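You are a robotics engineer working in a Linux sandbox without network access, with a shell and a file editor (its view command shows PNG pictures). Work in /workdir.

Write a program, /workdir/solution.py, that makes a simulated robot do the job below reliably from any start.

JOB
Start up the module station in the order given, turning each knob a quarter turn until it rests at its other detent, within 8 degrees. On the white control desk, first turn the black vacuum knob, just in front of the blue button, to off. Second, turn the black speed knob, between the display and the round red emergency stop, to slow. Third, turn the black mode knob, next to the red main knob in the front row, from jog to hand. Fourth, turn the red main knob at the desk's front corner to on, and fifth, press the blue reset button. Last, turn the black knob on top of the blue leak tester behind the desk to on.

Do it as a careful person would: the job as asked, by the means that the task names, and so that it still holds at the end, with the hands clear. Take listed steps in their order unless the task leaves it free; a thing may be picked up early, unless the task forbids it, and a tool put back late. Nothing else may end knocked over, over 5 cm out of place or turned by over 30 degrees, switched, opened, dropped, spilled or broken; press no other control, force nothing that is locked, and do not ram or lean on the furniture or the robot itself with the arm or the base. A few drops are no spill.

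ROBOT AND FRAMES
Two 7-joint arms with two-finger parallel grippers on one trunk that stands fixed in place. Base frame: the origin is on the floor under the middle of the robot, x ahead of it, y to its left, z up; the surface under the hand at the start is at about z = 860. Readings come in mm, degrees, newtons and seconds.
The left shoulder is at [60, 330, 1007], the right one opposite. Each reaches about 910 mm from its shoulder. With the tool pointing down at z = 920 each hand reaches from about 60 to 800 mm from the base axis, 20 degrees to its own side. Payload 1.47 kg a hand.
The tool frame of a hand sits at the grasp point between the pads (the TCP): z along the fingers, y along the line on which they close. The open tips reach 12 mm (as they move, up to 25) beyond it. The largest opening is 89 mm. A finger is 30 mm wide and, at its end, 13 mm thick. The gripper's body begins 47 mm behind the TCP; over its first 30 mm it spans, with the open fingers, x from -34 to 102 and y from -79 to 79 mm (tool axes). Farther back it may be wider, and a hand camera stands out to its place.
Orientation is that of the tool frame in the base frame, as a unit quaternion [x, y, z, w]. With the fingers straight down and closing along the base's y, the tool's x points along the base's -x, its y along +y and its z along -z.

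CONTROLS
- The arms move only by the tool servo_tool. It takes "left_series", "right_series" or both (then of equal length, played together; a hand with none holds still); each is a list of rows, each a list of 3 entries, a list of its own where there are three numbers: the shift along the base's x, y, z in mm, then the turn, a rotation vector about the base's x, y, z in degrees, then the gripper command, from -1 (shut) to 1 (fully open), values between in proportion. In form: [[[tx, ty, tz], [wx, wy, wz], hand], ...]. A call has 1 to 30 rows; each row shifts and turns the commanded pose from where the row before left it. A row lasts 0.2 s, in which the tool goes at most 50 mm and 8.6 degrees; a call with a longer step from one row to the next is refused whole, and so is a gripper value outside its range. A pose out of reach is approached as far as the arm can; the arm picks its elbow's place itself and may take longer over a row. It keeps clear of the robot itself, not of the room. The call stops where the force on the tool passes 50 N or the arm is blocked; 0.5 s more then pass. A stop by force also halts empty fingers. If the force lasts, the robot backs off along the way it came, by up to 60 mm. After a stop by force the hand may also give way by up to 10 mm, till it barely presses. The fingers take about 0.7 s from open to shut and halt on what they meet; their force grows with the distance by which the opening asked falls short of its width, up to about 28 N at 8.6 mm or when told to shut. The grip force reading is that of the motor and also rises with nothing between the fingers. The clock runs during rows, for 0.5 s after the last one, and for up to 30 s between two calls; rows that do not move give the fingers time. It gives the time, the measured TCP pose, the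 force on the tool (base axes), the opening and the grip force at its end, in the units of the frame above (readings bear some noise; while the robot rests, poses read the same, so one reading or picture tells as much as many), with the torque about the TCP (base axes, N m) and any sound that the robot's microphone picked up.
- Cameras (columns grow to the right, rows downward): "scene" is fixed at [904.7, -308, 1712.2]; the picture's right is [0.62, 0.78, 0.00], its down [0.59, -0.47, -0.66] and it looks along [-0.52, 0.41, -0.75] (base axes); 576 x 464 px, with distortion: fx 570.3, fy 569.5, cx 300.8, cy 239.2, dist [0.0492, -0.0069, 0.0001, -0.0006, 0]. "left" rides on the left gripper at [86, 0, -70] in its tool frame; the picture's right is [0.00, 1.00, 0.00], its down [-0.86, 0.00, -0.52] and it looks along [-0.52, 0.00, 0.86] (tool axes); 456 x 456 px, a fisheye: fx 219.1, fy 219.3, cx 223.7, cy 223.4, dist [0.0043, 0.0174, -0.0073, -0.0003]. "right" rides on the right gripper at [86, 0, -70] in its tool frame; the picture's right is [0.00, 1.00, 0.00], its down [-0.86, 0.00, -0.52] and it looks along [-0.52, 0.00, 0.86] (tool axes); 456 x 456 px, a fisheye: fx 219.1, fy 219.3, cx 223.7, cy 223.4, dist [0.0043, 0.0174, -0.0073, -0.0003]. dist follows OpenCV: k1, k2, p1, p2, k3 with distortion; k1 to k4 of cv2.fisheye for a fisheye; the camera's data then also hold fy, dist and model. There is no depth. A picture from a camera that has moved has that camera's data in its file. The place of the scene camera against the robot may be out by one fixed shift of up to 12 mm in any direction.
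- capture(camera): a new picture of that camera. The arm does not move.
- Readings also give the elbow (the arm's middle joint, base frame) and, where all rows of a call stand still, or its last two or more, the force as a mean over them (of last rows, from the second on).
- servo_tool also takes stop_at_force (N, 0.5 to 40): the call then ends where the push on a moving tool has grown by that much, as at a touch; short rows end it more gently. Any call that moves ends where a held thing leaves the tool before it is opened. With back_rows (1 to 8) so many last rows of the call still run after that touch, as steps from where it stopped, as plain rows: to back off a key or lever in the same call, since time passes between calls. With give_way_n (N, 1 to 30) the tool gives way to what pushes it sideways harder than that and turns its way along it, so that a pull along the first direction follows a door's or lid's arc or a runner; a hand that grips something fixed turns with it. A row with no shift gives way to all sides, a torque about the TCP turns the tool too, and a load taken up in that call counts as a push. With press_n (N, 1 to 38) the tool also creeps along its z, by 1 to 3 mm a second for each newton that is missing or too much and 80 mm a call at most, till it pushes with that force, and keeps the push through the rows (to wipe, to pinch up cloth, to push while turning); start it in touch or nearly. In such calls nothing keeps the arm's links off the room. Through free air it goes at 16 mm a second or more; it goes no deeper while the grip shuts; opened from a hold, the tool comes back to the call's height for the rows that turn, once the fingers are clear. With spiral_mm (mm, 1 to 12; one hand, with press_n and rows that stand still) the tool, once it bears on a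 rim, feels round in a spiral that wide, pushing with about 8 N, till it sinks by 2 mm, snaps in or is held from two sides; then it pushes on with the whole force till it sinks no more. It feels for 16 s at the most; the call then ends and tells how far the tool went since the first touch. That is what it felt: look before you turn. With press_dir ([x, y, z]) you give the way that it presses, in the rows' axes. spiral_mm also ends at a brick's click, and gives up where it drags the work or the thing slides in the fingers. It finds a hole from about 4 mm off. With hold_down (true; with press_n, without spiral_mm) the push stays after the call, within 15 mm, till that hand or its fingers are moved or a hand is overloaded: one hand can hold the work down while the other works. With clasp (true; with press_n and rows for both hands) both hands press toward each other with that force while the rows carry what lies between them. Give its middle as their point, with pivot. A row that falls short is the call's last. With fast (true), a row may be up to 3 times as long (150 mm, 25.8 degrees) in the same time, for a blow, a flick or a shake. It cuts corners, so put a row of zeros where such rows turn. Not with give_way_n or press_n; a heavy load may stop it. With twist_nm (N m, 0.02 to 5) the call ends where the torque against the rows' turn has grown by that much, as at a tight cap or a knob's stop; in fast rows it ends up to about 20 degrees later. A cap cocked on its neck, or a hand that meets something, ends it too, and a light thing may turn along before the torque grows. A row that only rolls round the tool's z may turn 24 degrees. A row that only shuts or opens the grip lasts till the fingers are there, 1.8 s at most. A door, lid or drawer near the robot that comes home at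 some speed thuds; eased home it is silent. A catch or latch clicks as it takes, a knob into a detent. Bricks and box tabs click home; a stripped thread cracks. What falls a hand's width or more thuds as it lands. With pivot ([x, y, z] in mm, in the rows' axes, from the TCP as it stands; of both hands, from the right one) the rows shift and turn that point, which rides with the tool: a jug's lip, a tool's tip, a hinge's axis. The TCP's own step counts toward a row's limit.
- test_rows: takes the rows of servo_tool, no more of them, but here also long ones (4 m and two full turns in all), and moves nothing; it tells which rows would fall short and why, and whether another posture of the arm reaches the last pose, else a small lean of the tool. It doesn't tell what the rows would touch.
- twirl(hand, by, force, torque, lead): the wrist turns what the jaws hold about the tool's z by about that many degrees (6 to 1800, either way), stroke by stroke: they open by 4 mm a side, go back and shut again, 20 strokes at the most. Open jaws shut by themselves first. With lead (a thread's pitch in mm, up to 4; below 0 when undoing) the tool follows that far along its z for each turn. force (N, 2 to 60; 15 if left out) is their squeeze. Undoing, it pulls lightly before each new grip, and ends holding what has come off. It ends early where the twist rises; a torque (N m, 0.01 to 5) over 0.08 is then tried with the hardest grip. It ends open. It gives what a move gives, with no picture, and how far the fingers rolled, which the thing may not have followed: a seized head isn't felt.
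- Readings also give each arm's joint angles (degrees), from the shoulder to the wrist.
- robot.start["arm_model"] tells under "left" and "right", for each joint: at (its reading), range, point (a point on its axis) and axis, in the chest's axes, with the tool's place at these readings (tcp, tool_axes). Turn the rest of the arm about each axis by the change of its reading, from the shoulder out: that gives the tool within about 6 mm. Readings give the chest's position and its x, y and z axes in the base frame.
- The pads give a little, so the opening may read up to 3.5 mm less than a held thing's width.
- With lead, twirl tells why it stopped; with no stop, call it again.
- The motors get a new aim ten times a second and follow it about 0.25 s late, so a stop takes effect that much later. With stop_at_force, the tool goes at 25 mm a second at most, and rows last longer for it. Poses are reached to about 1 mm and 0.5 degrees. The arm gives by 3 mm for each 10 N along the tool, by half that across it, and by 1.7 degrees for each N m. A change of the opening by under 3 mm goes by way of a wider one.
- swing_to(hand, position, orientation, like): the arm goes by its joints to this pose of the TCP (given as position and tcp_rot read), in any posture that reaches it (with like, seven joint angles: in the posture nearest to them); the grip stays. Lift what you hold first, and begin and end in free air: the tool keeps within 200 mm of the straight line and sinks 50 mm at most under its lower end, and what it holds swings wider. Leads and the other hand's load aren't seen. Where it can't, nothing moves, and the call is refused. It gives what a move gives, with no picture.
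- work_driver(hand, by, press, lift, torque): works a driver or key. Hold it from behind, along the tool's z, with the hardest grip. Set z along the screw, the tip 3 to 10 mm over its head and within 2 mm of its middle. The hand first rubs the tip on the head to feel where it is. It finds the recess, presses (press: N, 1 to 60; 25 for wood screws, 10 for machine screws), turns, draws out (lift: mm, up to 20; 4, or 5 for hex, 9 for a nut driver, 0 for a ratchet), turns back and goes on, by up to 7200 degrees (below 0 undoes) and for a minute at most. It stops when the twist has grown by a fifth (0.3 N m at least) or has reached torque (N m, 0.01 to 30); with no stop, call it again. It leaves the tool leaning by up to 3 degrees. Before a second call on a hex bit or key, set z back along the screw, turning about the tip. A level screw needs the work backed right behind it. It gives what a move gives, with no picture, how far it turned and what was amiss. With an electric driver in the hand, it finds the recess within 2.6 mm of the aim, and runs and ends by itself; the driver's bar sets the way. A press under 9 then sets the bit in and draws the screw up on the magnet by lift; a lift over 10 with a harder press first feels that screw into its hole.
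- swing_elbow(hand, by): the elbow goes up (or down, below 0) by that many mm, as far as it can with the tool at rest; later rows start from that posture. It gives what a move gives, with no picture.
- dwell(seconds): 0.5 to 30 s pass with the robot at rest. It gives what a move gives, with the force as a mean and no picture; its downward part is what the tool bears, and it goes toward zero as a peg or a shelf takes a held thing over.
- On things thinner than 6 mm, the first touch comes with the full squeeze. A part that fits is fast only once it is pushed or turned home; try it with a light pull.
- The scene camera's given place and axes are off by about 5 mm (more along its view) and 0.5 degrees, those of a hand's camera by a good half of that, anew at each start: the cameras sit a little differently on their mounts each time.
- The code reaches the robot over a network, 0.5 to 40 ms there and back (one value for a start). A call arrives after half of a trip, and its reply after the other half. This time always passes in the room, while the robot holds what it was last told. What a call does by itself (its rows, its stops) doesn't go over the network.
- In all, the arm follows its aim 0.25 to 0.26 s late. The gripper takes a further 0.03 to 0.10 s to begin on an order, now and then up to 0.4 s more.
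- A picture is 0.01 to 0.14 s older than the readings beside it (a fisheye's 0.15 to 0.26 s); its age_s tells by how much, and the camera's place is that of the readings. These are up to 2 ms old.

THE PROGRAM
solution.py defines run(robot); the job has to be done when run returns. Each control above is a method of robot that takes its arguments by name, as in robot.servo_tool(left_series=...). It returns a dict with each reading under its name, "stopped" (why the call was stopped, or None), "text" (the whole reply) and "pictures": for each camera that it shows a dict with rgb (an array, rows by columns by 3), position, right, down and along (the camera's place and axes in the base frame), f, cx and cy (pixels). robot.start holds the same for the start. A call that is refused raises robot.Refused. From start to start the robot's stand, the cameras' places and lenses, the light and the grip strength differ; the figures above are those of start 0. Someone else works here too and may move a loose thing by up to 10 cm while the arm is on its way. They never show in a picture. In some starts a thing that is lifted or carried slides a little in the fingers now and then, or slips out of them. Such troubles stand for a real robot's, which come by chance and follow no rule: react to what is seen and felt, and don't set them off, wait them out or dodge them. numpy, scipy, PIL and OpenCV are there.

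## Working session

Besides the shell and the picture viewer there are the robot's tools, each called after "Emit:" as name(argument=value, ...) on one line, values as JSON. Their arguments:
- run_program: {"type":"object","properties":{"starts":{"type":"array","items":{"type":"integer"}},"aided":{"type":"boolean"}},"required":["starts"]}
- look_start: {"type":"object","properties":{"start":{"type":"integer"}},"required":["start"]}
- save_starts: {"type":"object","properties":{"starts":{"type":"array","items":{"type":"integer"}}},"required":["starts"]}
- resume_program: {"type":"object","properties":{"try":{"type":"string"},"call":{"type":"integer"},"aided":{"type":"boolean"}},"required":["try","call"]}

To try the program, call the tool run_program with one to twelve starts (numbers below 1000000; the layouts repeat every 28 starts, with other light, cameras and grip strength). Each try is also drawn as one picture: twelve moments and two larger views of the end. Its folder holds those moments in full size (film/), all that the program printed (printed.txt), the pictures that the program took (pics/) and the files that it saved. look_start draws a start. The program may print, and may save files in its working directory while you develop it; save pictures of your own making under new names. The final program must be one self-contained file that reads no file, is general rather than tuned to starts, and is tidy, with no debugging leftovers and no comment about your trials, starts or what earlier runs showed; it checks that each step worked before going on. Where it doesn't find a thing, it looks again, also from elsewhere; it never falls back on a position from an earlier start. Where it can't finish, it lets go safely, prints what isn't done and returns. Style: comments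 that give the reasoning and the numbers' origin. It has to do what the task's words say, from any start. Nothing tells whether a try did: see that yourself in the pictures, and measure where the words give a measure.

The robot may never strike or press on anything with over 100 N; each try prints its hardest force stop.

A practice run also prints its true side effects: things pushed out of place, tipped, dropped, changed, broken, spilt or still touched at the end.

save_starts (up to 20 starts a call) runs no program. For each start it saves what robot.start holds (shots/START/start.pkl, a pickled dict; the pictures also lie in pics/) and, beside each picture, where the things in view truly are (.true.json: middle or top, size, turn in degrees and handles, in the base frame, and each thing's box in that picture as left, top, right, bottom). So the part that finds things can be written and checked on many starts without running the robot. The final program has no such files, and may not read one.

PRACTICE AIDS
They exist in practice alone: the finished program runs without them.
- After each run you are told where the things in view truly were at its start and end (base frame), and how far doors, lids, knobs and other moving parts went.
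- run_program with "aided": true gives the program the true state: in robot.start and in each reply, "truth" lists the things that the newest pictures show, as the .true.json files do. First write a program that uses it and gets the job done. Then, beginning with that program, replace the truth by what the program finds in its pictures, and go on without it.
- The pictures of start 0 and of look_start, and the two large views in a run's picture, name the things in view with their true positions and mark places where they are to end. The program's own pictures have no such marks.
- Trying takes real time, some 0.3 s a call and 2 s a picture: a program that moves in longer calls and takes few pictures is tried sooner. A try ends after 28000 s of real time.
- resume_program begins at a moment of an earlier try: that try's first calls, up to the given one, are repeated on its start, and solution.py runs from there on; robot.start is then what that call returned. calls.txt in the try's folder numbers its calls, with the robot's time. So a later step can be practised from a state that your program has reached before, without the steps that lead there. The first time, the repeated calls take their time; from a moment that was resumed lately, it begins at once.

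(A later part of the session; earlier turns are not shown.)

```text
start 840031: the program ran to its end; ended at 144 s after 99 calls; force stops 0; side effects: none; picture: runs/015_start840031/film.png
truly, at the start (base frame, mm): vacuum switch middle [465.0, 46.0, 927.0], turned to 90.0 degrees (shut 0.0, open 90.0); speed switch middle [600.0, -6.0, 927.0], turned to 90.0 degrees (shut 0.0, open 90.0); mode switch middle [465.0, -19.0, 927.0], turned to 0.0 degrees (shut 0.0, open 90.0); main switch middle [465.0, -84.0, 927.0], turned to 0.0 degrees (shut 0.0, open 90.0); reset button middle [547.0, 50.0, 923.0], slid to -0.0 (shut 0.0, open 4.0); leak tester switch middle [780.0, 10.0, 1022.0], turned to 0.0 degrees (shut 0.0, open 90.0); lower button middle [465.0, 160.0, 923.0], slid to -0.0 (shut 0.0, open 4.0); swing across button middle [465.0, 105.0, 923.0], slid to -0.0 (shut 0.0, open 4.0); jog right button middle [498.0, 214.0, 923.0], slid to -0.0 (shut 0.0, open 4.0); jog front button middle [465.0, 267.0, 923.0], slid to -0.0 (shut 0.0, open 4.0); raise button middle [535.0, 160.0, 923.0], slid to -0.0 (shut 0.0, open 4.0); swing square button middle [535.0, 105.0, 923.0], slid to -0.0 (shut 0.0, open 4.0); jog back button middle [535.0, 267.0, 923.0], slid to -0.0 (shut 0.0, open 4.0); jog left button middle [498.0, 320.0, 923.0], slid to -0.0 (shut 0.0, open 4.0); emergency stop button middle [588.0, -79.0, 944.0], slid to 0.0 (shut 0.0, open 8.0); terminal cover middle [570.0, 457.0, 989.0], turned -90.0 degrees
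truly, at the end (base frame, mm): vacuum switch middle [465.0, 46.0, 927.0], turned to -0.0 degrees (shut 0.0, open 90.0); speed switch middle [600.0, -6.0, 927.0], turned to -0.0 degrees (shut 0.0, open 90.0); mode switch middle [465.0, -19.0, 927.0], turned to 90.0 degrees (shut 0.0, open 90.0); main switch middle [465.0, -84.0, 927.0], turned to 90.0 degrees (shut 0.0, open 90.0); reset button middle [547.0, 50.0, 923.0], slid to -0.0 (shut 0.0, open 4.0); leak tester switch middle [780.0, 10.0, 1022.0], turned to 90.0 degrees (shut 0.0, open 90.0); swing across button middle [465.0, 105.0, 923.0], slid to -0.0 (shut 0.0, open 4.0); lower button middle [465.0, 160.0, 923.0], slid to -0.0 (shut 0.0, open 4.0); swing square button middle [535.0, 105.0, 923.0], slid to -0.0 (shut 0.0, open 4.0); raise button middle [535.0, 160.0, 923.0], slid to -0.0 (shut 0.0, open 4.0); jog right button middle [498.0, 214.0, 923.0], slid to -0.0 (shut 0.0, open 4.0); jog front button middle [465.0, 267.0, 923.0], slid to -0.0 (shut 0.0, open 4.0); jog back button middle [535.0, 267.0, 923.0], slid to -0.0 (shut 0.0, open 4.0); emergency stop button middle [588.0, -79.0, 944.0], slid to 0.0 (shut 0.0, open 8.0); jog left button middle [498.0, 320.0, 923.0], slid to -0.0 (shut 0.0, open 4.0); vent button middle [770.0, 90.0, 1018.0], slid to -0.0 (shut 0.0, open 4.0)
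truly, parts that move: vacuum switch turns from 0 (shut) to 90 (open) degrees: 90 at the start, -0 to 90 on the way, -0 at the end; speed switch turns from 0 (shut) to 90 (open) degrees: 90 at the start, -0 to 90 on the way, -0 at the end; mode switch turns from 0 (shut) to 90 (open) degrees: 0 at the start, 0 to 90 on the way, 90 at the end; main switch turns from 0 (shut) to 90 (open) degrees: 0 at the start, 0 to 90 on the way, 90 at the end; reset button slides from 0 (shut) to 4 (open) mm: -0 at the start, -0 to 4 on the way, -0 at the end; leak tester switch turns from 0 (shut) to 90 (open) degrees: 0 at the start, 0 to 90 on the way, 90 at the end; lower button slides from 0 (shut) to 4 (open) mm: -0 at the start, -0 to -0 on the way, -0 at the end; swing across button slides from 0 (shut) to 4 (open) mm: -0 at the start, -0 to -0 on the way, -0 at the end
Done: vacuum knob to off
Done: speed knob to slow
Done: mode knob to hand
Done: main knob to on
Done: press reset
Done: leak tester to on

start 14001: the program ran to its end; ended at 150 s after 100 calls; force stops 0; side effects: none; picture: runs/015_start14001/film.png
truly, at the start (base frame, mm): vacuum switch middle [465.0, 146.0, 927.0], turned to 90.0 degrees (shut 0.0, open 90.0); speed switch middle [600.0, 94.0, 927.0], turned to 90.0 degrees (shut 0.0, open 90.0); mode switch middle [465.0, 81.0, 927.0], turned to 0.0 degrees (shut 0.0, open 90.0); main switch middle [465.0, 16.0, 927.0], turned to 0.0 degrees (shut 0.0, open 90.0); reset button middle [547.0, 150.0, 923.0], slid to -0.0 (shut 0.0, open 4.0); leak tester switch middle [780.0, 110.0, 1022.0], turned to 0.0 degrees (shut 0.0, open 90.0); swing across button middle [465.0, 205.0, 923.0], slid to -0.0 (shut 0.0, open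 4.0); lower button middle [465.0, 260.0, 923.0], slid to -0.0 (shut 0.0, open 4.0); jog right button middle [498.0, 314.0, 923.0], slid to -0.0 (shut 0.0, open 4.0); jog front button middle [465.0, 367.0, 923.0], slid to -0.0 (shut 0.0, open 4.0); swing square button middle [535.0, 205.0, 923.0], slid to -0.0 (shut 0.0, open 4.0); raise button middle [535.0, 260.0, 923.0], slid to -0.0 (shut 0.0, open 4.0); battery pack middle [682.0, -110.0, 1124.0], turned -90.0 degrees; jog back button middle [535.0, 367.0, 923.0], slid to -0.0 (shut 0.0, open 4.0); jog left button middle [498.0, 420.0, 923.0], slid to -0.0 (shut 0.0, open 4.0); knurled nut middle [510.0, -175.0, 901.0], turned -90.0 degrees
truly, at the end (base frame, mm): vacuum switch middle [465.0, 146.0, 927.0], turned to -0.0 degrees (shut 0.0, open 90.0); speed switch middle [600.0, 94.0, 927.0], turned to -0.0 degrees (shut 0.0, open 90.0); mode switch middle [465.0, 81.0, 927.0], turned to 90.0 degrees (shut 0.0, open 90.0); main switch middle [465.0, 16.0, 927.0], turned to 90.0 degrees (shut 0.0, open 90.0); reset button middle [547.0, 150.0, 923.0], slid to -0.0 (shut 0.0, open 4.0); leak tester switch middle [780.0, 110.0, 1022.0], turned to 90.0 degrees (shut 0.0, open 90.0); swing across button middle [465.0, 205.0, 923.0], slid to -0.0 (shut 0.0, open 4.0); emergency stop button middle [588.0, 21.0, 944.0], slid to 0.0 (shut 0.0, open 8.0); swing square button middle [535.0, 205.0, 923.0], slid to -0.0 (shut 0.0, open 4.0); lower button middle [465.0, 260.0, 923.0], slid to -0.0 (shut 0.0, open 4.0); battery pack middle [682.0, -110.0, 1124.0], turned -90.0 degrees; raise button middle [535.0, 260.0, 923.0], slid to -0.0 (shut 0.0, open 4.0); teal pack release button middle [680.0, -133.0, 1125.0],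 turned to -0.0 degrees (shut 0.0, open 8.0); jog right button middle [498.0, 314.0, 923.0], slid to -0.0 (shut 0.0, open 4.0); cordless nutrunner middle [680.0, -110.0, 986.0], turned -90.0 degrees; vent button middle [770.0, 190.0, 1018.0], slid to -0.0 (shut 0.0, open 4.0)
truly, parts that move: vacuum switch turns from 0 (shut) to 90 (open) degrees: 90 at the start, -0 to 90 on the way, -0 at the end; speed switch turns from 0 (shut) to 90 (open) degrees: 90 at the start, -0 to 90 on the way, -0 at the end; mode switch turns from 0 (shut) to 90 (open) degrees: 0 at the start, 0 to 90 on the way, 90 at the end; main switch turns from 0 (shut) to 90 (open) degrees: 0 at the start, 0 to 90 on the way, 90 at the end; reset button slides from 0 (shut) to 4 (open) mm: -0 at the start, -0 to 4 on the way, -0 at the end; leak tester switch turns from 0 (shut) to 90 (open) degrees: 0 at the start, 0 to 90 on the way, 90 at the end; swing across button slides from 0 (shut) to 4 (open) mm: -0 at the start, -0 to -0 on the way, -0 at the end; lower button slides from 0 (shut) to 4 (open) mm: -0 at the start, -0 to -0 on the way, -0 at the end
Done: vacuum knob to off
Done: speed knob to slow
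Done: mode knob to hand
Done: main knob to on
Done: press reset
Done: leak tester to on

start 21760: the program ran to its end; ended at 146 s after 99 calls; force stops 0; side effects: none; picture: runs/015_start21760/film.png
truly, at the start (base frame, mm): vacuum switch middle [465.0, 146.0, 927.0], turned to 90.0 degrees (shut 0.0, open 90.0); speed switch middle [600.0, 94.0, 927.0], turned to 90.0 degrees (shut 0.0, open 90.0); mode switch middle [465.0, 81.0, 927.0], turned to 0.0 degrees (shut 0.0, open 90.0); main switch middle [465.0, 16.0, 927.0], turned to 0.0 degrees (shut 0.0, open 90.0); reset button middle [547.0, 150.0, 923.0], slid to -0.0 (shut 0.0, open 4.0); leak tester switch middle [780.0, 110.0, 1022.0], turned to 0.0 degrees (shut 0.0, open 90.0); battery pack middle [682.0, -110.0, 1124.0], turned -90.0 degrees; teal pack release button middle [680.0, -133.0, 1125.0], turned to -0.0 degrees (shut 0.0, open 8.0); swing across button middle [465.0, 205.0, 923.0], slid to -0.0 (shut 0.0, open 4.0); lower button middle [465.0, 260.0, 923.0], slid to -0.0 (shut 0.0, open 4.0); knurled nut middle [510.0, -175.0, 901.0], turned -90.0 degrees; cordless nutrunner middle [680.0, -110.0, 986.0], turned -90.0 degrees; swing square button middle [535.0, 205.0, 923.0], slid to -0.0 (shut 0.0, open 4.0); jog right button middle [498.0, 314.0, 923.0], slid to -0.0 (shut 0.0, open 4.0); raise button middle [535.0, 260.0, 923.0], slid to -0.0 (shut 0.0, open 4.0); emergency stop button middle [588.0, 21.0, 944.0], slid to 0.0 (shut 0.0, open 8.0)
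truly, at the end (base frame, mm): vacuum switch middle [465.0, 146.0, 927.0], turned to -0.0 degrees (shut 0.0, open 90.0); speed switch middle [600.0, 94.0, 927.0], turned to -0.0 degrees (shut 0.0, open 90.0); mode switch middle [465.0, 81.0, 927.0], turned to 90.0 degrees (shut 0.0, open 90.0); main switch middle [465.0, 16.0, 927.0], turned to 90.0 degrees (shut 0.0, open 90.0); reset button middle [547.0, 150.0, 923.0], slid to -0.0 (shut 0.0, open 4.0); leak tester switch middle [780.0, 110.0, 1022.0], turned to 90.0 degrees (shut 0.0, open 90.0); swing across button middle [465.0, 205.0, 923.0], slid to -0.0 (shut 0.0, open 4.0); emergency stop button middle [588.0, 21.0, 944.0], slid to 0.0 (shut 0.0, open 8.0); swing square button middle [535.0, 205.0, 923.0], slid to -0.0 (shut 0.0, open 4.0); lower button middle [465.0, 260.0, 923.0], slid to -0.0 (shut 0.0, open 4.0); battery pack middle [682.0, -110.0, 1124.0], turned -90.0 degrees; raise button middle [535.0, 260.0, 923.0], slid to -0.0 (shut 0.0, open 4.0); teal pack release button middle [680.0, -133.0, 1125.0], turned to -0.0 degrees (shut 0.0, open 8.0); jog right button middle [498.0, 314.0, 923.0], slid to -0.0 (shut 0.0, open 4.0); cordless nutrunner middle [680.0, -110.0, 986.0], turned -90.0 degrees; vent button middle [770.0, 190.0, 1018.0], slid to -0.0 (shut 0.0, open 4.0)
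truly, parts that move: vacuum switch turns from 0 (shut) to 90 (open) degrees: 90 at the start, -0 to 90 on the way, -0 at the end; speed switch turns from 0 (shut) to 90 (open) degrees: 90 at the start, -0 to 90 on the way, -0 at the end; mode switch turns from 0 (shut) to 90 (open) degrees: 0 at the start, 0 to 90 on the way, 90 at the end; main switch turns from 0 (shut) to 90 (open) degrees: 0 at the start, 0 to 90 on the way, 90 at the end; reset button slides from 0 (shut) to 4 (open) mm: -0 at the start, -0 to 4 on the way, -0 at the end; leak tester switch turns from 0 (shut) to 90 (open) degrees: 0 at the start, 0 to 90 on the way, 90 at the end; teal pack release button turns from 0 (shut) to 8 (open) degrees: -0 at the start, -0 to -0 on the way, -0 at the end; swing across button slides from 0 (shut) to 4 (open) mm: -0 at the start, -0 to -0 on the way, -0 at the end
Done: vacuum knob to off
Done: speed knob to slow
Done: mode knob to hand
Done: main knob to on
Done: press reset
Done: leak tester to on

start 345670: the program ran to its end; ended at 147 s after 101 calls; force stops 0; side effects: none; picture: runs/015_start345670/film.png
truly, at the start (base frame, mm): vacuum switch middle [465.0, 146.0, 927.0], turned to 90.0 degrees (shut 0.0, open 90.0); speed switch middle [600.0, 94.0, 927.0], turned to 90.0 degrees (shut 0.0, open 90.0); mode switch middle [465.0, 81.0, 927.0], turned to 0.0 degrees (shut 0.0, open 90.0); main switch middle [465.0, 16.0, 927.0], turned to 0.0 degrees (shut 0.0, open 90.0); reset button middle [547.0, 150.0, 923.0], slid to -0.0 (shut 0.0, open 4.0); leak tester switch middle [780.0, 110.0, 1022.0], turned to 0.0 degrees (shut 0.0, open 90.0); swing across button middle [465.0, 205.0, 923.0], slid to -0.0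 (shut 0.0, open 4.0); lower button middle [465.0, 260.0, 923.0], slid to -0.0 (shut 0.0, open 4.0); battery pack middle [682.0, -110.0, 1124.0], turned -90.0 degrees; swing square button middle [535.0, 205.0, 923.0], slid to -0.0 (shut 0.0, open 4.0); jog right button middle [498.0, 314.0, 923.0], slid to -0.0 (shut 0.0, open 4.0); raise button middle [535.0, 260.0, 923.0], slid to -0.0 (shut 0.0, open 4.0); jog front button middle [465.0, 367.0, 923.0], slid to -0.0 (shut 0.0, open 4.0); emergency stop button middle [588.0, 21.0, 944.0], slid to 0.0 (shut 0.0, open 8.0); knurled nut middle [510.0, -175.0, 901.0], turned -90.0 degrees; jog back button middle [535.0, 367.0, 923.0], slid to -0.0 (shut 0.0, open 4.0)
truly, at the end (base frame, mm): vacuum switch middle [465.0, 146.0, 927.0], turned to -0.0 degrees (shut 0.0, open 90.0); speed switch middle [600.0, 94.0, 927.0], turned to -0.0 degrees (shut 0.0, open 90.0); mode switch middle [465.0, 81.0, 927.0], turned to 90.0 degrees (shut 0.0, open 90.0); main switch middle [465.0, 16.0, 927.0], turned to 90.0 degrees (shut 0.0, open 90.0); reset button middle [547.0, 150.0, 923.0], slid to -0.0 (shut 0.0, open 4.0); leak tester switch middle [780.0, 110.0, 1022.0], turned to 90.0 degrees (shut 0.0, open 90.0); swing across button middle [465.0, 205.0, 923.0], slid to -0.0 (shut 0.0, open 4.0); emergency stop button middle [588.0, 21.0, 944.0], slid to 0.0 (shut 0.0, open 8.0); swing square button middle [535.0, 205.0, 923.0], slid to -0.0 (shut 0.0, open 4.0); battery pack middle [682.0, -110.0, 1124.0], turned -90.0 degrees; lower button middle [465.0, 260.0, 923.0], slid to -0.0 (shut 0.0, open 4.0); raise button middle [535.0, 260.0, 923.0], slid to -0.0 (shut 0.0, open 4.0); teal pack release button middle [680.0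, -133.0, 1125.0], turned to -0.0 degrees (shut 0.0, open 8.0); jog right button middle [498.0, 314.0, 923.0], slid to -0.0 (shut 0.0, open 4.0); cordless nutrunner middle [680.0, -110.0, 986.0], turned -90.0 degrees; vent button middle [770.0, 190.0, 1018.0], slid to -0.0 (shut 0.0, open 4.0)
truly, parts that move: vacuum switch turns from 0 (shut) to 90 (open) degrees: 90 at the start, -0 to 90 on the way, -0 at the end; speed switch turns from 0 (shut) to 90 (open) degrees: 90 at the start, -0 to 90 on the way, -0 at the end; mode switch turns from 0 (shut) to 90 (open) degrees: 0 at the start, 0 to 90 on the way, 90 at the end; main switch turns from 0 (shut) to 90 (open) degrees: 0 at the start, 0 to 90 on the way, 90 at the end; reset button slides from 0 (shut) to 4 (open) mm: -0 at the start, -0 to 4 on the way, -0 at the end; leak tester switch turns from 0 (shut) to 90 (open) degrees: 0 at the start, 0 to 90 on the way, 90 at the end; swing across button slides from 0 (shut) to 4 (open) mm: -0 at the start, -0 to -0 on the way, -0 at the end; lower button slides from 0 (shut) to 4 (open) mm: -0 at the start, -0 to -0 on the way, -0 at the end
Done: vacuum knob to off
Done: speed knob to slow
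Done: mode knob to hand
Done: main knob to on
Done: press reset
Done: leak tester to on

start 700020: the program ran to its end; ended at 147 s after 97 calls; force stops 0; side effects: none; picture: runs/015_start700020/film.png
truly, at the start (base frame, mm): vacuum switch middle [465.0, 146.0, 927.0], turned to 90.0 degrees (shut 0.0, open 90.0); speed switch middle [600.0, 94.0, 927.0], turned to 90.0 degrees (shut 0.0, open 90.0); mode switch middle [465.0, 81.0, 927.0], turned to 0.0 degrees (shut 0.0, open 90.0); main switch middle [465.0, 16.0, 927.0], turned to 0.0 degrees (shut 0.0, open 90.0); reset button middle [547.0, 150.0, 923.0], slid to -0.0 (shut 0.0, open 4.0); leak tester switch middle [780.0, 110.0, 1022.0], turned to 0.0 degrees (shut 0.0, open 90.0); lower button middle [465.0, 260.0, 923.0], slid to -0.0 (shut 0.0, open 4.0); swing across button middle [465.0, 205.0, 923.0], slid to -0.0 (shut 0.0, open 4.0); jog front button middle [465.0, 367.0, 923.0], slid to -0.0 (shut 0.0, open 4.0); battery pack middle [682.0, -110.0, 1124.0], turned -90.0 degrees; jog right button middle [498.0, 314.0, 923.0], slid to -0.0 (shut 0.0, open 4.0); raise button middle [535.0, 260.0, 923.0], slid to -0.0 (shut 0.0, open 4.0); swing square button middle [535.0, 205.0, 923.0], slid to -0.0 (shut 0.0, open 4.0); knurled nut middle [510.0, -175.0, 901.0], turned -90.0 degrees; jog left button middle [498.0, 420.0, 923.0], slid to -0.0 (shut 0.0, open 4.0); jog back button middle [535.0, 367.0, 923.0], slid to -0.0 (shut 0.0, open 4.0)
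truly, at the end (base frame, mm): vacuum switch middle [465.0, 146.0, 927.0], turned to -0.0 degrees (shut 0.0, open 90.0); speed switch middle [600.0, 94.0, 927.0], turned to -0.0 degrees (shut 0.0, open 90.0); mode switch middle [465.0, 81.0, 927.0], turned to 90.0 degrees (shut 0.0, open 90.0); main switch middle [465.0, 16.0, 927.0], turned to 90.0 degrees (shut 0.0, open 90.0); reset button middle [547.0, 150.0, 923.0], slid to -0.0 (shut 0.0, open 4.0); leak tester switch middle [780.0, 110.0, 1022.0], turned to 90.0 degrees (shut 0.0, open 90.0); swing across button middle [465.0, 205.0, 923.0], slid to -0.0 (shut 0.0, open 4.0); emergency stop button middle [588.0, 21.0, 944.0], slid to 0.0 (shut 0.0, open 8.0); swing square button middle [535.0, 205.0, 923.0], slid to -0.0 (shut 0.0, open 4.0); lower button middle [465.0, 260.0, 923.0], slid to -0.0 (shut 0.0, open 4.0); battery pack middle [682.0, -110.0, 1124.0], turned -90.0 degrees; raise button middle [535.0, 260.0, 923.0], slid to -0.0 (shut 0.0, open 4.0); teal pack release button middle [680.0, -133.0, 1125.0], turned to -0.0 degrees (shut 0.0, open 8.0); jog right button middle [498.0, 314.0, 923.0], slid to -0.0 (shut 0.0, open 4.0); cordless nutrunner middle [680.0, -110.0, 986.0], turned -90.0 degrees; vent button middle [770.0, 190.0, 1018.0], slid to -0.0 (shut 0.0, open 4.0)
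truly, parts that move: vacuum switch turns from 0 (shut) to 90 (open) degrees: 90 at the start, -0 to 90 on the way, -0 at the end; speed switch turns from 0 (shut) to 90 (open) degrees: 90 at the start, -0 to 90 on the way, -0 at the end; mode switch turns from 0 (shut) to 90 (open) degrees: 0 at the start, 0 to 90 on the way, 90 at the end; main switch turns from 0 (shut) to 90 (open) degrees: 0 at the start, 0 to 90 on the way, 90 at the end; reset button slides from 0 (shut) to 4 (open) mm: -0 at the start, -0 to 4 on the way, -0 at the end; leak tester switch turns from 0 (shut) to 90 (open) degrees: 0 at the start, 0 to 90 on the way, 90 at the end; lower button slides from 0 (shut) to 4 (open) mm: -0 at the start, -0 to -0 on the way, -0 at the end; swing across button slides from 0 (shut) to 4 (open) mm: -0 at the start, -0 to -0 on the way, -0 at the end
Done: vacuum knob to off
Done: speed knob to slow
Done: mode knob to hand
Done: main knob to on
Done: press reset
Done: leak tester to on

start 9326: the program ran to its end; ended at 146 s after 98 calls; force stops 0; side effects: none; picture: runs/015_start9326/film.png
truly, at the start (base frame, mm): vacuum switch middle [465.0, 96.0, 927.0], turned to 90.0 degrees (shut 0.0, open 90.0); speed switch middle [600.0, 44.0, 927.0], turned to 90.0 degrees (shut 0.0, open 90.0); mode switch middle [465.0, 31.0, 927.0], turned to 0.0 degrees (shut 0.0, open 90.0); main switch middle [465.0, -34.0, 927.0], turned to 0.0 degrees (shut 0.0, open 90.0); reset button middle [547.0, 100.0, 923.0], slid to -0.0 (shut 0.0, open 4.0); leak tester switch middle [780.0, 60.0, 1022.0], turned to 0.0 degrees (shut 0.0, open 90.0); swing across button middle [465.0, 155.0, 923.0], slid to -0.0 (shut 0.0, open 4.0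); lower button middle [465.0, 210.0, 923.0], slid to -0.0 (shut 0.0, open 4.0); jog right button middle [498.0, 264.0, 923.0], slid to -0.0 (shut 0.0, open 4.0); jog front button middle [465.0, 317.0, 923.0], slid to -0.0 (shut 0.0, open 4.0); swing square button middle [535.0, 155.0, 923.0], slid to -0.0 (shut 0.0, open 4.0); raise button middle [535.0, 210.0, 923.0], slid to -0.0 (shut 0.0, open 4.0); jog back button middle [535.0, 317.0, 923.0], slid to -0.0 (shut 0.0, open 4.0); jog left button middle [498.0, 370.0, 923.0], slid to -0.0 (shut 0.0, open 4.0); emergency stop button middle [588.0, -29.0, 944.0], slid to 0.0 (shut 0.0, open 8.0); battery pack middle [682.0, -160.0, 1124.0], turned -90.0 degrees
truly, at the end (base frame, mm): vacuum switch middle [465.0, 96.0, 927.0], turned to -0.0 degrees (shut 0.0, open 90.0); speed switch middle [600.0, 44.0, 927.0], turned to -0.0 degrees (shut 0.0, open 90.0); mode switch middle [465.0, 31.0, 927.0], turned to 90.0 degrees (shut 0.0, open 90.0); main switch middle [465.0, -34.0, 927.0], turned to 90.0 degrees (shut 0.0, open 90.0); reset button middle [547.0, 100.0, 923.0], slid to -0.0 (shut 0.0, open 4.0); leak tester switch middle [780.0, 60.0, 1022.0], turned to 90.0 degrees (shut 0.0, open 90.0); swing across button middle [465.0, 155.0, 923.0], slid to -0.0 (shut 0.0, open 4.0); swing square button middle [535.0, 155.0, 923.0], slid to -0.0 (shut 0.0, open 4.0); lower button middle [465.0, 210.0, 923.0], slid to -0.0 (shut 0.0, open 4.0); raise button middle [535.0, 210.0, 923.0], slid to -0.0 (shut 0.0, open 4.0); emergency stop button middle [588.0, -29.0, 944.0], slid to 0.0 (shut 0.0, open 8.0); jog right button middle [498.0, 264.0, 923.0], slid to -0.0 (shut 0.0, open 4.0); jog front button middle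 [465.0, 317.0, 923.0], slid to -0.0 (shut 0.0, open 4.0); battery pack middle [682.0, -160.0, 1124.0], turned -90.0 degrees; jog back button middle [535.0, 317.0, 923.0], slid to -0.0 (shut 0.0, open 4.0); vent button middle [770.0, 140.0, 1018.0], slid to -0.0 (shut 0.0, open 4.0)
truly, parts that move: vacuum switch turns from 0 (shut) to 90 (open) degrees: 90 at the start, -0 to 90 on the way, -0 at the end; speed switch turns from 0 (shut) to 90 (open) degrees: 90 at the start, -0 to 90 on the way, -0 at the end; mode switch turns from 0 (shut) to 90 (open) degrees: 0 at the start, 0 to 90 on the way, 90 at the end; main switch turns from 0 (shut) to 90 (open) degrees: 0 at the start, 0 to 90 on the way, 90 at the end; reset button slides from 0 (shut) to 4 (open) mm: -0 at the start, -0 to 4 on the way, -0 at the end; leak tester switch turns from 0 (shut) to 90 (open) degrees: 0 at the start, 0 to 90 on the way, 90 at the end; swing across button slides from 0 (shut) to 4 (open) mm: -0 at the start, -0 to -0 on the way, -0 at the end; lower button slides from 0 (shut) to 4 (open) mm: -0 at the start, -0 to -0 on the way, -0 at the end
Done: vacuum knob to off
Done: speed knob to slow
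Done: mode knob to hand
Done: main knob to on
Done: press reset
Done: leak tester to on

start 124437: the program ran to its end; ended at 150 s after 99 calls; force stops 0; side effects: none; picture: runs/015_start124437/film.png
truly, at the start (base frame, mm): vacuum switch middle [465.0, 96.0, 927.0], turned to 90.0 degrees (shut 0.0, open 90.0); speed switch middle [600.0, 44.0, 927.0], turned to 90.0 degrees (shut 0.0, open 90.0); mode switch middle [465.0, 31.0, 927.0], turned to 0.0 degrees (shut 0.0, open 90.0); main switch middle [465.0, -34.0, 927.0], turned to 0.0 degrees (shut 0.0, open 90.0); reset button middle [547.0, 100.0, 923.0], slid to -0.0 (shut 0.0, open 4.0); leak tester switch middle [780.0, 60.0, 1022.0], turned to 0.0 degrees (shut 0.0, open 90.0); battery pack middle [682.0, -160.0, 1124.0], turned -90.0 degrees; teal pack release button middle [680.0, -183.0, 1125.0], turned to -0.0 degrees (shut 0.0, open 8.0); knurled nut middle [510.0, -225.0, 901.0], turned -90.0 degrees; emergency stop button middle [588.0, -29.0, 944.0], slid to 0.0 (shut 0.0, open 8.0); cordless nutrunner middle [680.0, -160.0, 986.0], turned -90.0 degrees; lower button middle [465.0, 210.0, 923.0], slid to -0.0 (shut 0.0, open 4.0); swing across button middle [465.0, 155.0, 923.0], slid to -0.0 (shut 0.0, open 4.0); jog front button middle [465.0, 317.0, 923.0], slid to -0.0 (shut 0.0, open 4.0); jog right button middle [498.0, 264.0, 923.0], slid to -0.0 (shut 0.0, open 4.0); raise button middle [535.0, 210.0, 923.0], slid to -0.0 (shut 0.0, open 4.0)
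truly, at the end (base frame, mm): vacuum switch middle [465.0, 96.0, 927.0], turned to -0.0 degrees (shut 0.0, open 90.0); speed switch middle [600.0, 44.0, 927.0], turned to -0.0 degrees (shut 0.0, open 90.0); mode switch middle [465.0, 31.0, 927.0], turned to 90.0 degrees (shut 0.0, open 90.0); main switch middle [465.0, -34.0, 927.0], turned to 90.0 degrees (shut 0.0, open 90.0); reset button middle [547.0, 100.0, 923.0], slid to -0.0 (shut 0.0, open 4.0); leak tester switch middle [780.0, 60.0, 1022.0], turned to 90.0 degrees (shut 0.0, open 90.0); swing across button middle [465.0, 155.0, 923.0], slid to -0.0 (shut 0.0, open 4.0); swing square button middle [535.0, 155.0, 923.0], slid to -0.0 (shut 0.0, open 4.0); lower button middle [465.0, 210.0, 923.0], slid to -0.0 (shut 0.0, open 4.0); raise button middle [535.0, 210.0, 923.0], slid to -0.0 (shut 0.0, open 4.0); emergency stop button middle [588.0, -29.0, 944.0], slid to 0.0 (shut 0.0, open 8.0); jog right button middle [498.0, 264.0, 923.0], slid to -0.0 (shut 0.0, open 4.0); jog front button middle [465.0, 317.0, 923.0], slid to -0.0 (shut 0.0, open 4.0); battery pack middle [682.0, -160.0, 1124.0], turned -90.0 degrees; jog back button middle [535.0, 317.0, 923.0], slid to -0.0 (shut 0.0, open 4.0); vent button middle [770.0, 140.0, 1018.0], slid to -0.0 (shut 0.0, open 4.0)
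truly, parts that move: vacuum switch turns from 0 (shut) to 90 (open) degrees: 90 at the start, -0 to 90 on the way, -0 at the end; speed switch turns from 0 (shut) to 90 (open) degrees: 90 at the start, -0 to 90 on the way, -0 at the end; mode switch turns from 0 (shut) to 90 (open) degrees: 0 at the start, 0 to 90 on the way, 90 at the end; main switch turns from 0 (shut) to 90 (open) degrees: 0 at the start, 0 to 90 on the way, 90 at the end; reset button slides from 0 (shut) to 4 (open) mm: -0 at the start, -0 to 4 on the way, -0 at the end; leak tester switch turns from 0 (shut) to 90 (open) degrees: 0 at the start, 0 to 90 on the way, 90 at the end; teal pack release button turns from 0 (shut) to 8 (open) degrees: -0 at the start, -0 to -0 on the way, -0 at the end; emergency stop button slides from 0 (shut) to 8 (open) mm: 0 at the start, 0 to 0 on the way, 0 at the end
Done: vacuum knob to off
Done: speed knob to slow
Done: mode knob to hand
Done: main knob to on
Done: press reset
Done: leak tester to on

start 420023: the program ran to its end; ended at 142 s after 96 calls; force stops 0; side effects: none; picture: runs/015_start420023/film.png
truly, at the start (base frame, mm): vacuum switch middle [465.0, 96.0, 927.0], turned to 90.0 degrees (shut 0.0, open 90.0); speed switch middle [600.0, 44.0, 927.0], turned to 90.0 degrees (shut 0.0, open 90.0); mode switch middle [465.0, 31.0, 927.0], turned to 0.0 degrees (shut 0.0, open 90.0); main switch middle [465.0, -34.0, 927.0], turned to 0.0 degrees (shut 0.0, open 90.0); reset button middle [547.0, 100.0, 923.0], slid to -0.0 (shut 0.0, open 4.0); leak tester switch middle [780.0, 60.0, 1022.0], turned to 0.0 degrees (shut 0.0, open 90.0); lower button middle [465.0, 210.0, 923.0], slid to -0.0 (shut 0.0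, open 4.0); swing across button middle [465.0, 155.0, 923.0], slid to -0.0 (shut 0.0, open 4.0); jog front button middle [465.0, 317.0, 923.0], slid to -0.0 (shut 0.0, open 4.0); jog right button middle [498.0, 264.0, 923.0], slid to -0.0 (shut 0.0, open 4.0); raise button middle [535.0, 210.0, 923.0], slid to -0.0 (shut 0.0, open 4.0); swing square button middle [535.0, 155.0, 923.0], slid to -0.0 (shut 0.0, open 4.0); battery pack middle [682.0, -160.0, 1124.0], turned -90.0 degrees; teal pack release button middle [680.0, -183.0, 1125.0], turned to -0.0 degrees (shut 0.0, open 8.0); jog back button middle [535.0, 317.0, 923.0], slid to -0.0 (shut 0.0, open 4.0); jog left button middle [498.0, 370.0, 923.0], slid to -0.0 (shut 0.0, open 4.0)
truly, at the end (base frame, mm): vacuum switch middle [465.0, 96.0, 927.0], turned to -0.0 degrees (shut 0.0, open 90.0); speed switch middle [600.0, 44.0, 927.0], turned to -0.0 degrees (shut 0.0, open 90.0); mode switch middle [465.0, 31.0, 927.0], turned to 90.0 degrees (shut 0.0, open 90.0); main switch middle [465.0, -34.0, 927.0], turned to 90.0 degrees (shut 0.0, open 90.0); reset button middle [547.0, 100.0, 923.0], slid to -0.0 (shut 0.0, open 4.0); leak tester switch middle [780.0, 60.0, 1022.0], turned to 90.0 degrees (shut 0.0, open 90.0); swing across button middle [465.0, 155.0, 923.0], slid to -0.0 (shut 0.0, open 4.0); swing square button middle [535.0, 155.0, 923.0], slid to -0.0 (shut 0.0, open 4.0); lower button middle [465.0, 210.0, 923.0], slid to -0.0 (shut 0.0, open 4.0); raise button middle [535.0, 210.0, 923.0], slid to -0.0 (shut 0.0, open 4.0); emergency stop button middle [588.0, -29.0, 944.0], slid to 0.0 (shut 0.0, open 8.0); jog right button middle [498.0, 264.0, 923.0], slid to -0.0 (shut 0.0, open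 4.0); jog front button middle [465.0, 317.0, 923.0], slid to -0.0 (shut 0.0, open 4.0); battery pack middle [682.0, -160.0, 1124.0], turned -90.0 degrees; jog back button middle [535.0, 317.0, 923.0], slid to -0.0 (shut 0.0, open 4.0); vent button middle [770.0, 140.0, 1018.0], slid to -0.0 (shut 0.0, open 4.0)
truly, parts that move: vacuum switch turns from 0 (shut) to 90 (open) degrees: 90 at the start, -0 to 90 on the way, -0 at the end; speed switch turns from 0 (shut) to 90 (open) degrees: 90 at the start, -0 to 90 on the way, -0 at the end; mode switch turns from 0 (shut) to 90 (open) degrees: 0 at the start, 0 to 90 on the way, 90 at the end; main switch turns from 0 (shut) to 90 (open) degrees: 0 at the start, 0 to 90 on the way, 90 at the end; reset button slides from 0 (shut) to 4 (open) mm: -0 at the start, -0 to 4 on the way, -0 at the end; leak tester switch turns from 0 (shut) to 90 (open) degrees: 0 at the start, 0 to 90 on the way, 90 at the end; lower button slides from 0 (shut) to 4 (open) mm: -0 at the start, -0 to -0 on the way, -0 at the end; swing across button slides from 0 (shut) to 4 (open) mm: -0 at the start, -0 to -0 on the way, -0 at the end
Done: vacuum knob to off
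Done: speed knob to slow
Done: mode knob to hand
Done: main knob to on
Done: press reset
Done: leak tester to on

start 980027: the program ran to its end; ended at 143 s after 96 calls; force stops 0; side effects: none; picture: runs/015_start980027/film.png
truly, at the start (base frame, mm): vacuum switch middle [465.0, 96.0, 927.0], turned to 90.0 degrees (shut 0.0, open 90.0); speed switch middle [600.0, 44.0, 927.0], turned to 90.0 degrees (shut 0.0, open 90.0); mode switch middle [465.0, 31.0, 927.0], turned to 0.0 degrees (shut 0.0, open 90.0); main switch middle [465.0, -34.0, 927.0], turned to 0.0 degrees (shut 0.0, open 90.0); reset button middle [547.0, 100.0, 923.0], slid to -0.0 (shut 0.0, open 4.0); leak tester switch middle [780.0, 60.0, 1022.0], turned to 0.0 degrees (shut 0.0, open 90.0); battery pack middle [682.0, -160.0, 1124.0], turned -90.0 degrees; teal pack release button middle [680.0, -183.0, 1125.0], turned to -0.0 degrees (shut 0.0, open 8.0); emergency stop button middle [588.0, -29.0, 944.0], slid to 0.0 (shut 0.0, open 8.0); cordless nutrunner middle [680.0, -160.0, 986.0], turned -90.0 degrees; knurled nut middle [510.0, -225.0, 901.0], turned -90.0 degrees; swing across button middle [465.0, 155.0, 923.0], slid to -0.0 (shut 0.0, open 4.0); lower button middle [465.0, 210.0, 923.0], slid to -0.0 (shut 0.0, open 4.0); swing square button middle [535.0, 155.0, 923.0], slid to -0.0 (shut 0.0, open 4.0); jog right button middle [498.0, 264.0, 923.0], slid to -0.0 (shut 0.0, open 4.0); jog front button middle [465.0, 317.0, 923.0], slid to -0.0 (shut 0.0, open 4.0)
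truly, at the end (base frame, mm): vacuum switch middle [465.0, 96.0, 927.0], turned to -0.0 degrees (shut 0.0, open 90.0); speed switch middle [600.0, 44.0, 927.0], turned to -0.0 degrees (shut 0.0, open 90.0); mode switch middle [465.0, 31.0, 927.0], turned to 90.0 degrees (shut 0.0, open 90.0); main switch middle [465.0, -34.0, 927.0], turned to 90.0 degrees (shut 0.0, open 90.0); reset button middle [547.0, 100.0, 923.0], slid to -0.0 (shut 0.0, open 4.0); leak tester switch middle [780.0, 60.0, 1022.0], turned to 90.0 degrees (shut 0.0, open 90.0); swing across button middle [465.0, 155.0, 923.0], slid to -0.0 (shut 0.0, open 4.0); swing square button middle [535.0, 155.0, 923.0], slid to -0.0 (shut 0.0, open 4.0); lower button middle [465.0, 210.0, 923.0], slid to -0.0 (shut 0.0, open 4.0); raise button middle [535.0, 210.0, 923.0], slid to -0.0 (shut 0.0, open 4.0); emergency stop button middle [588.0, -29.0, 944.0], slid to 0.0 (shut 0.0, open 8.0); jog right button middle [498.0, 264.0, 923.0], slid to -0.0 (shut 0.0, open 4.0); jog front button middle [465.0, 317.0, 923.0], slid to -0.0 (shut 0.0, open 4.0); battery pack middle [682.0, -160.0, 1124.0], turned -90.0 degrees; jog back button middle [535.0, 317.0, 923.0], slid to -0.0 (shut 0.0, open 4.0); vent button middle [770.0, 140.0, 1018.0], slid to -0.0 (shut 0.0, open 4.0)
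truly, parts that move: vacuum switch turns from 0 (shut) to 90 (open) degrees: 90 at the start, -0 to 90 on the way, -0 at the end; speed switch turns from 0 (shut) to 90 (open) degrees: 90 at the start, -0 to 90 on the way, -0 at the end; mode switch turns from 0 (shut) to 90 (open) degrees: 0 at the start, 0 to 90 on the way, 90 at the end; main switch turns from 0 (shut) to 90 (open) degrees: 0 at the start, 0 to 90 on the way, 90 at the end; reset button slides from 0 (shut) to 4 (open) mm: -0 at the start, -0 to 4 on the way, -0 at the end; leak tester switch turns from 0 (shut) to 90 (open) degrees: 0 at the start, 0 to 90 on the way, 90 at the end; teal pack release button turns from 0 (shut) to 8 (open) degrees: -0 at the start, -0 to -0 on the way, -0 at the end; emergency stop button slides from 0 (shut) to 8 (open) mm: 0 at the start, 0 to 0 on the way, 0 at the end
Done: vacuum knob to off
Done: speed knob to slow
Done: mode knob to hand
Done: main knob to on
Done: press reset
Done: leak tester to on
```

View /workdir/runs/015_start840031/film.png

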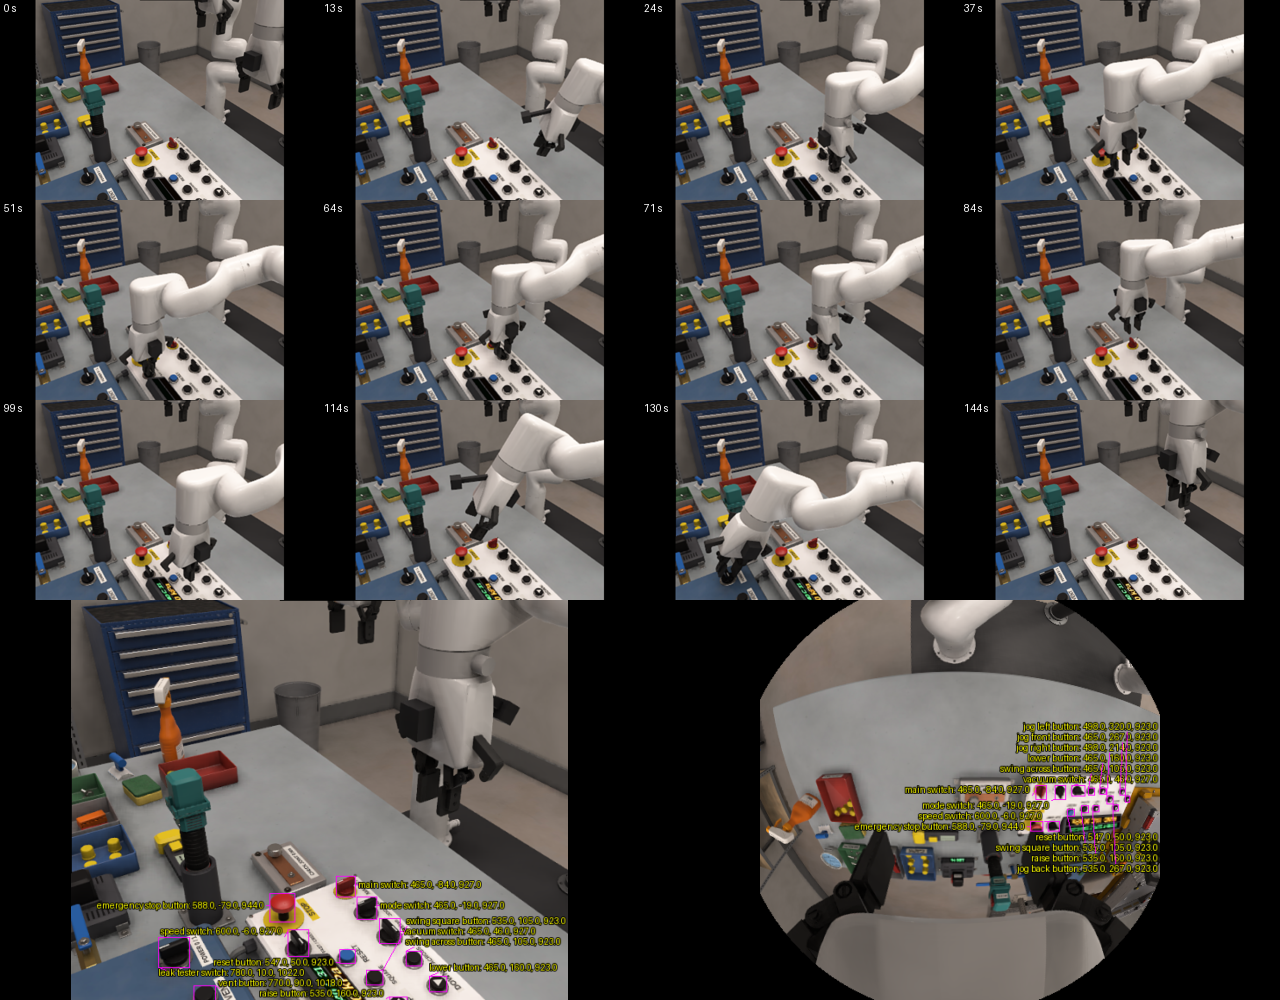

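View /workdir/runs/015_start700020/film.png

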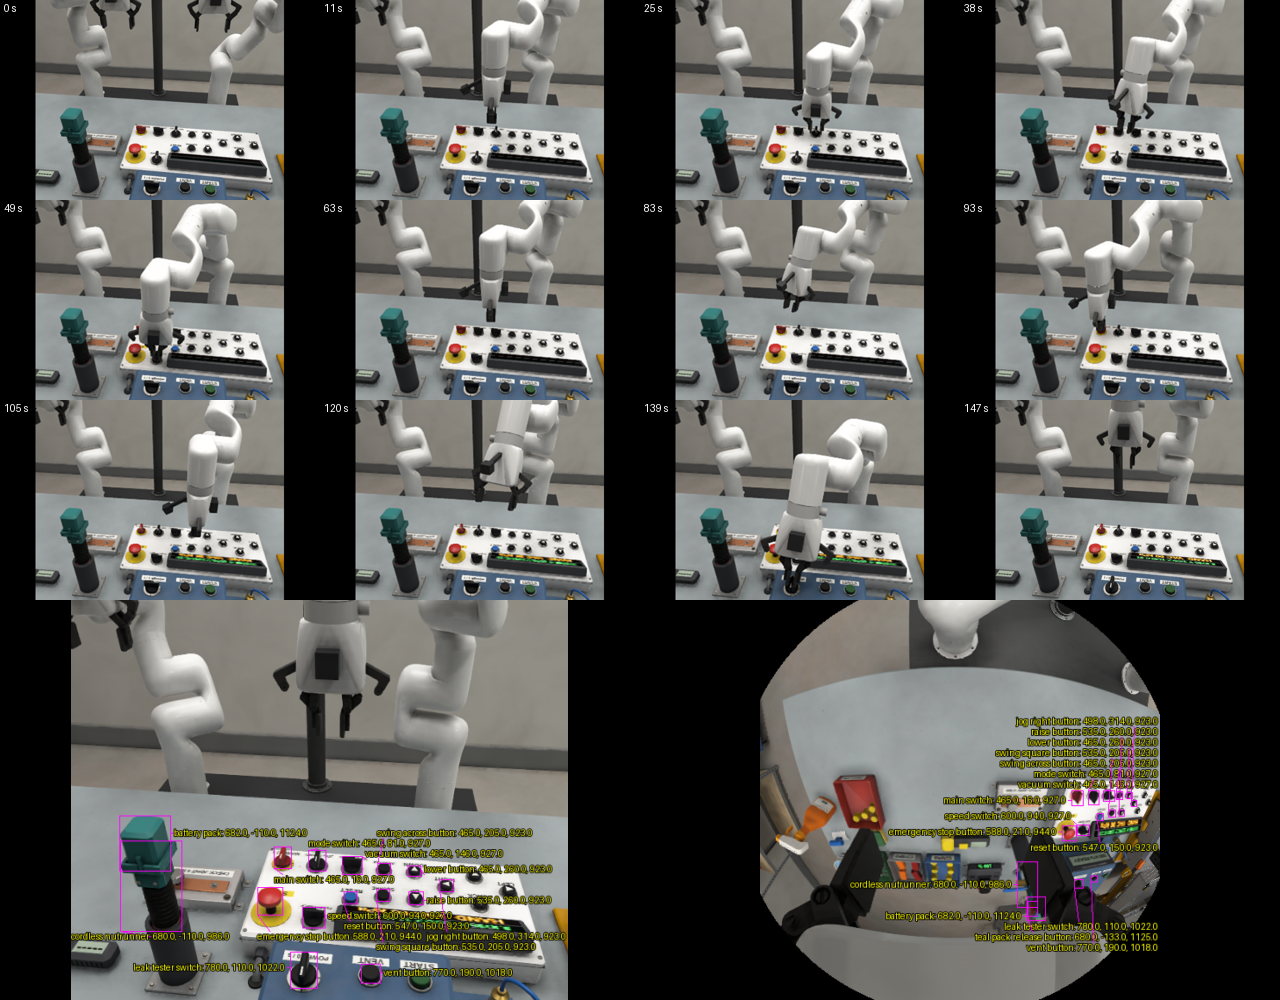

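```bash
cd /workdir && cmp main.py solution.py && echo same; for d in runs/015_*; do echo -n "$d: "; grep -c Done $d/printed.txt; done; cat runs/015_start840031/calls.txt | tail -30; ls runs/015_start840031/pics | tail -45 | tr '\n' ' '
```

```text
same
runs/015_start124437: 6
runs/015_start14001: 6
runs/015_start21760: 6
runs/015_start252028: 6
runs/015_start31108: 6
runs/015_start345670: 6
runs/015_start420023: 6
runs/015_start62219: 6
runs/015_start700020: 6
runs/015_start840031: 6
runs/015_start9326: 6
runs/015_start980027: 6
70 103.3 s servo_tool
71 106.5 s servo_tool
72 107.6 s servo_tool
73 108.9 s servo_tool
74 110.2 s servo_tool
75 111.7 s servo_tool
76 111.8 s capture
77 114.5 s servo_tool
78 114.5 s capture
79 116.1 s servo_tool
80 116.1 s capture
81 118.3 s servo_tool
82 118.3 s capture
83 120.7 s servo_tool
84 120.7 s capture
85 122.1 s servo_tool
86 122.1 s capture
87 124.8 s servo_tool
88 124.8 s capture
89 127.0 s servo_tool
90 129.7 s servo_tool
91 130.6 s servo_tool
92 131.7 s servo_tool
93 136.0 s servo_tool
94 137.5 s servo_tool
95 138.8 s servo_tool
96 139.7 s servo_tool
97 139.7 s capture
98 141.1 s servo_tool
99 144.0 s servo_tool
026_left.png 028_left.json 028_left.png 031_left.json 031_left.png 033_left.json 033_left.png 044_left.json 044_left.png 047_left.json 047_left.png 049_left.json 049_left.png 051_left.json 051_left.png 061_left.json 061_left.png 064_left.json 064_left.png 066_left.json 066_left.png 068_left.json 068_left.png 078_left.json 078_left.png 081_left.json 081_left.png 083_left.json 083_left.png 092_left.json 092_left.png 095_left.json 095_left.png 097_left.json 097_left.png 099_left.json 099_left.png 102_left.json 102_left.png 104_left.json 104_left.png 106_left.json 106_left.png 117_left.json 117_left.png 
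```

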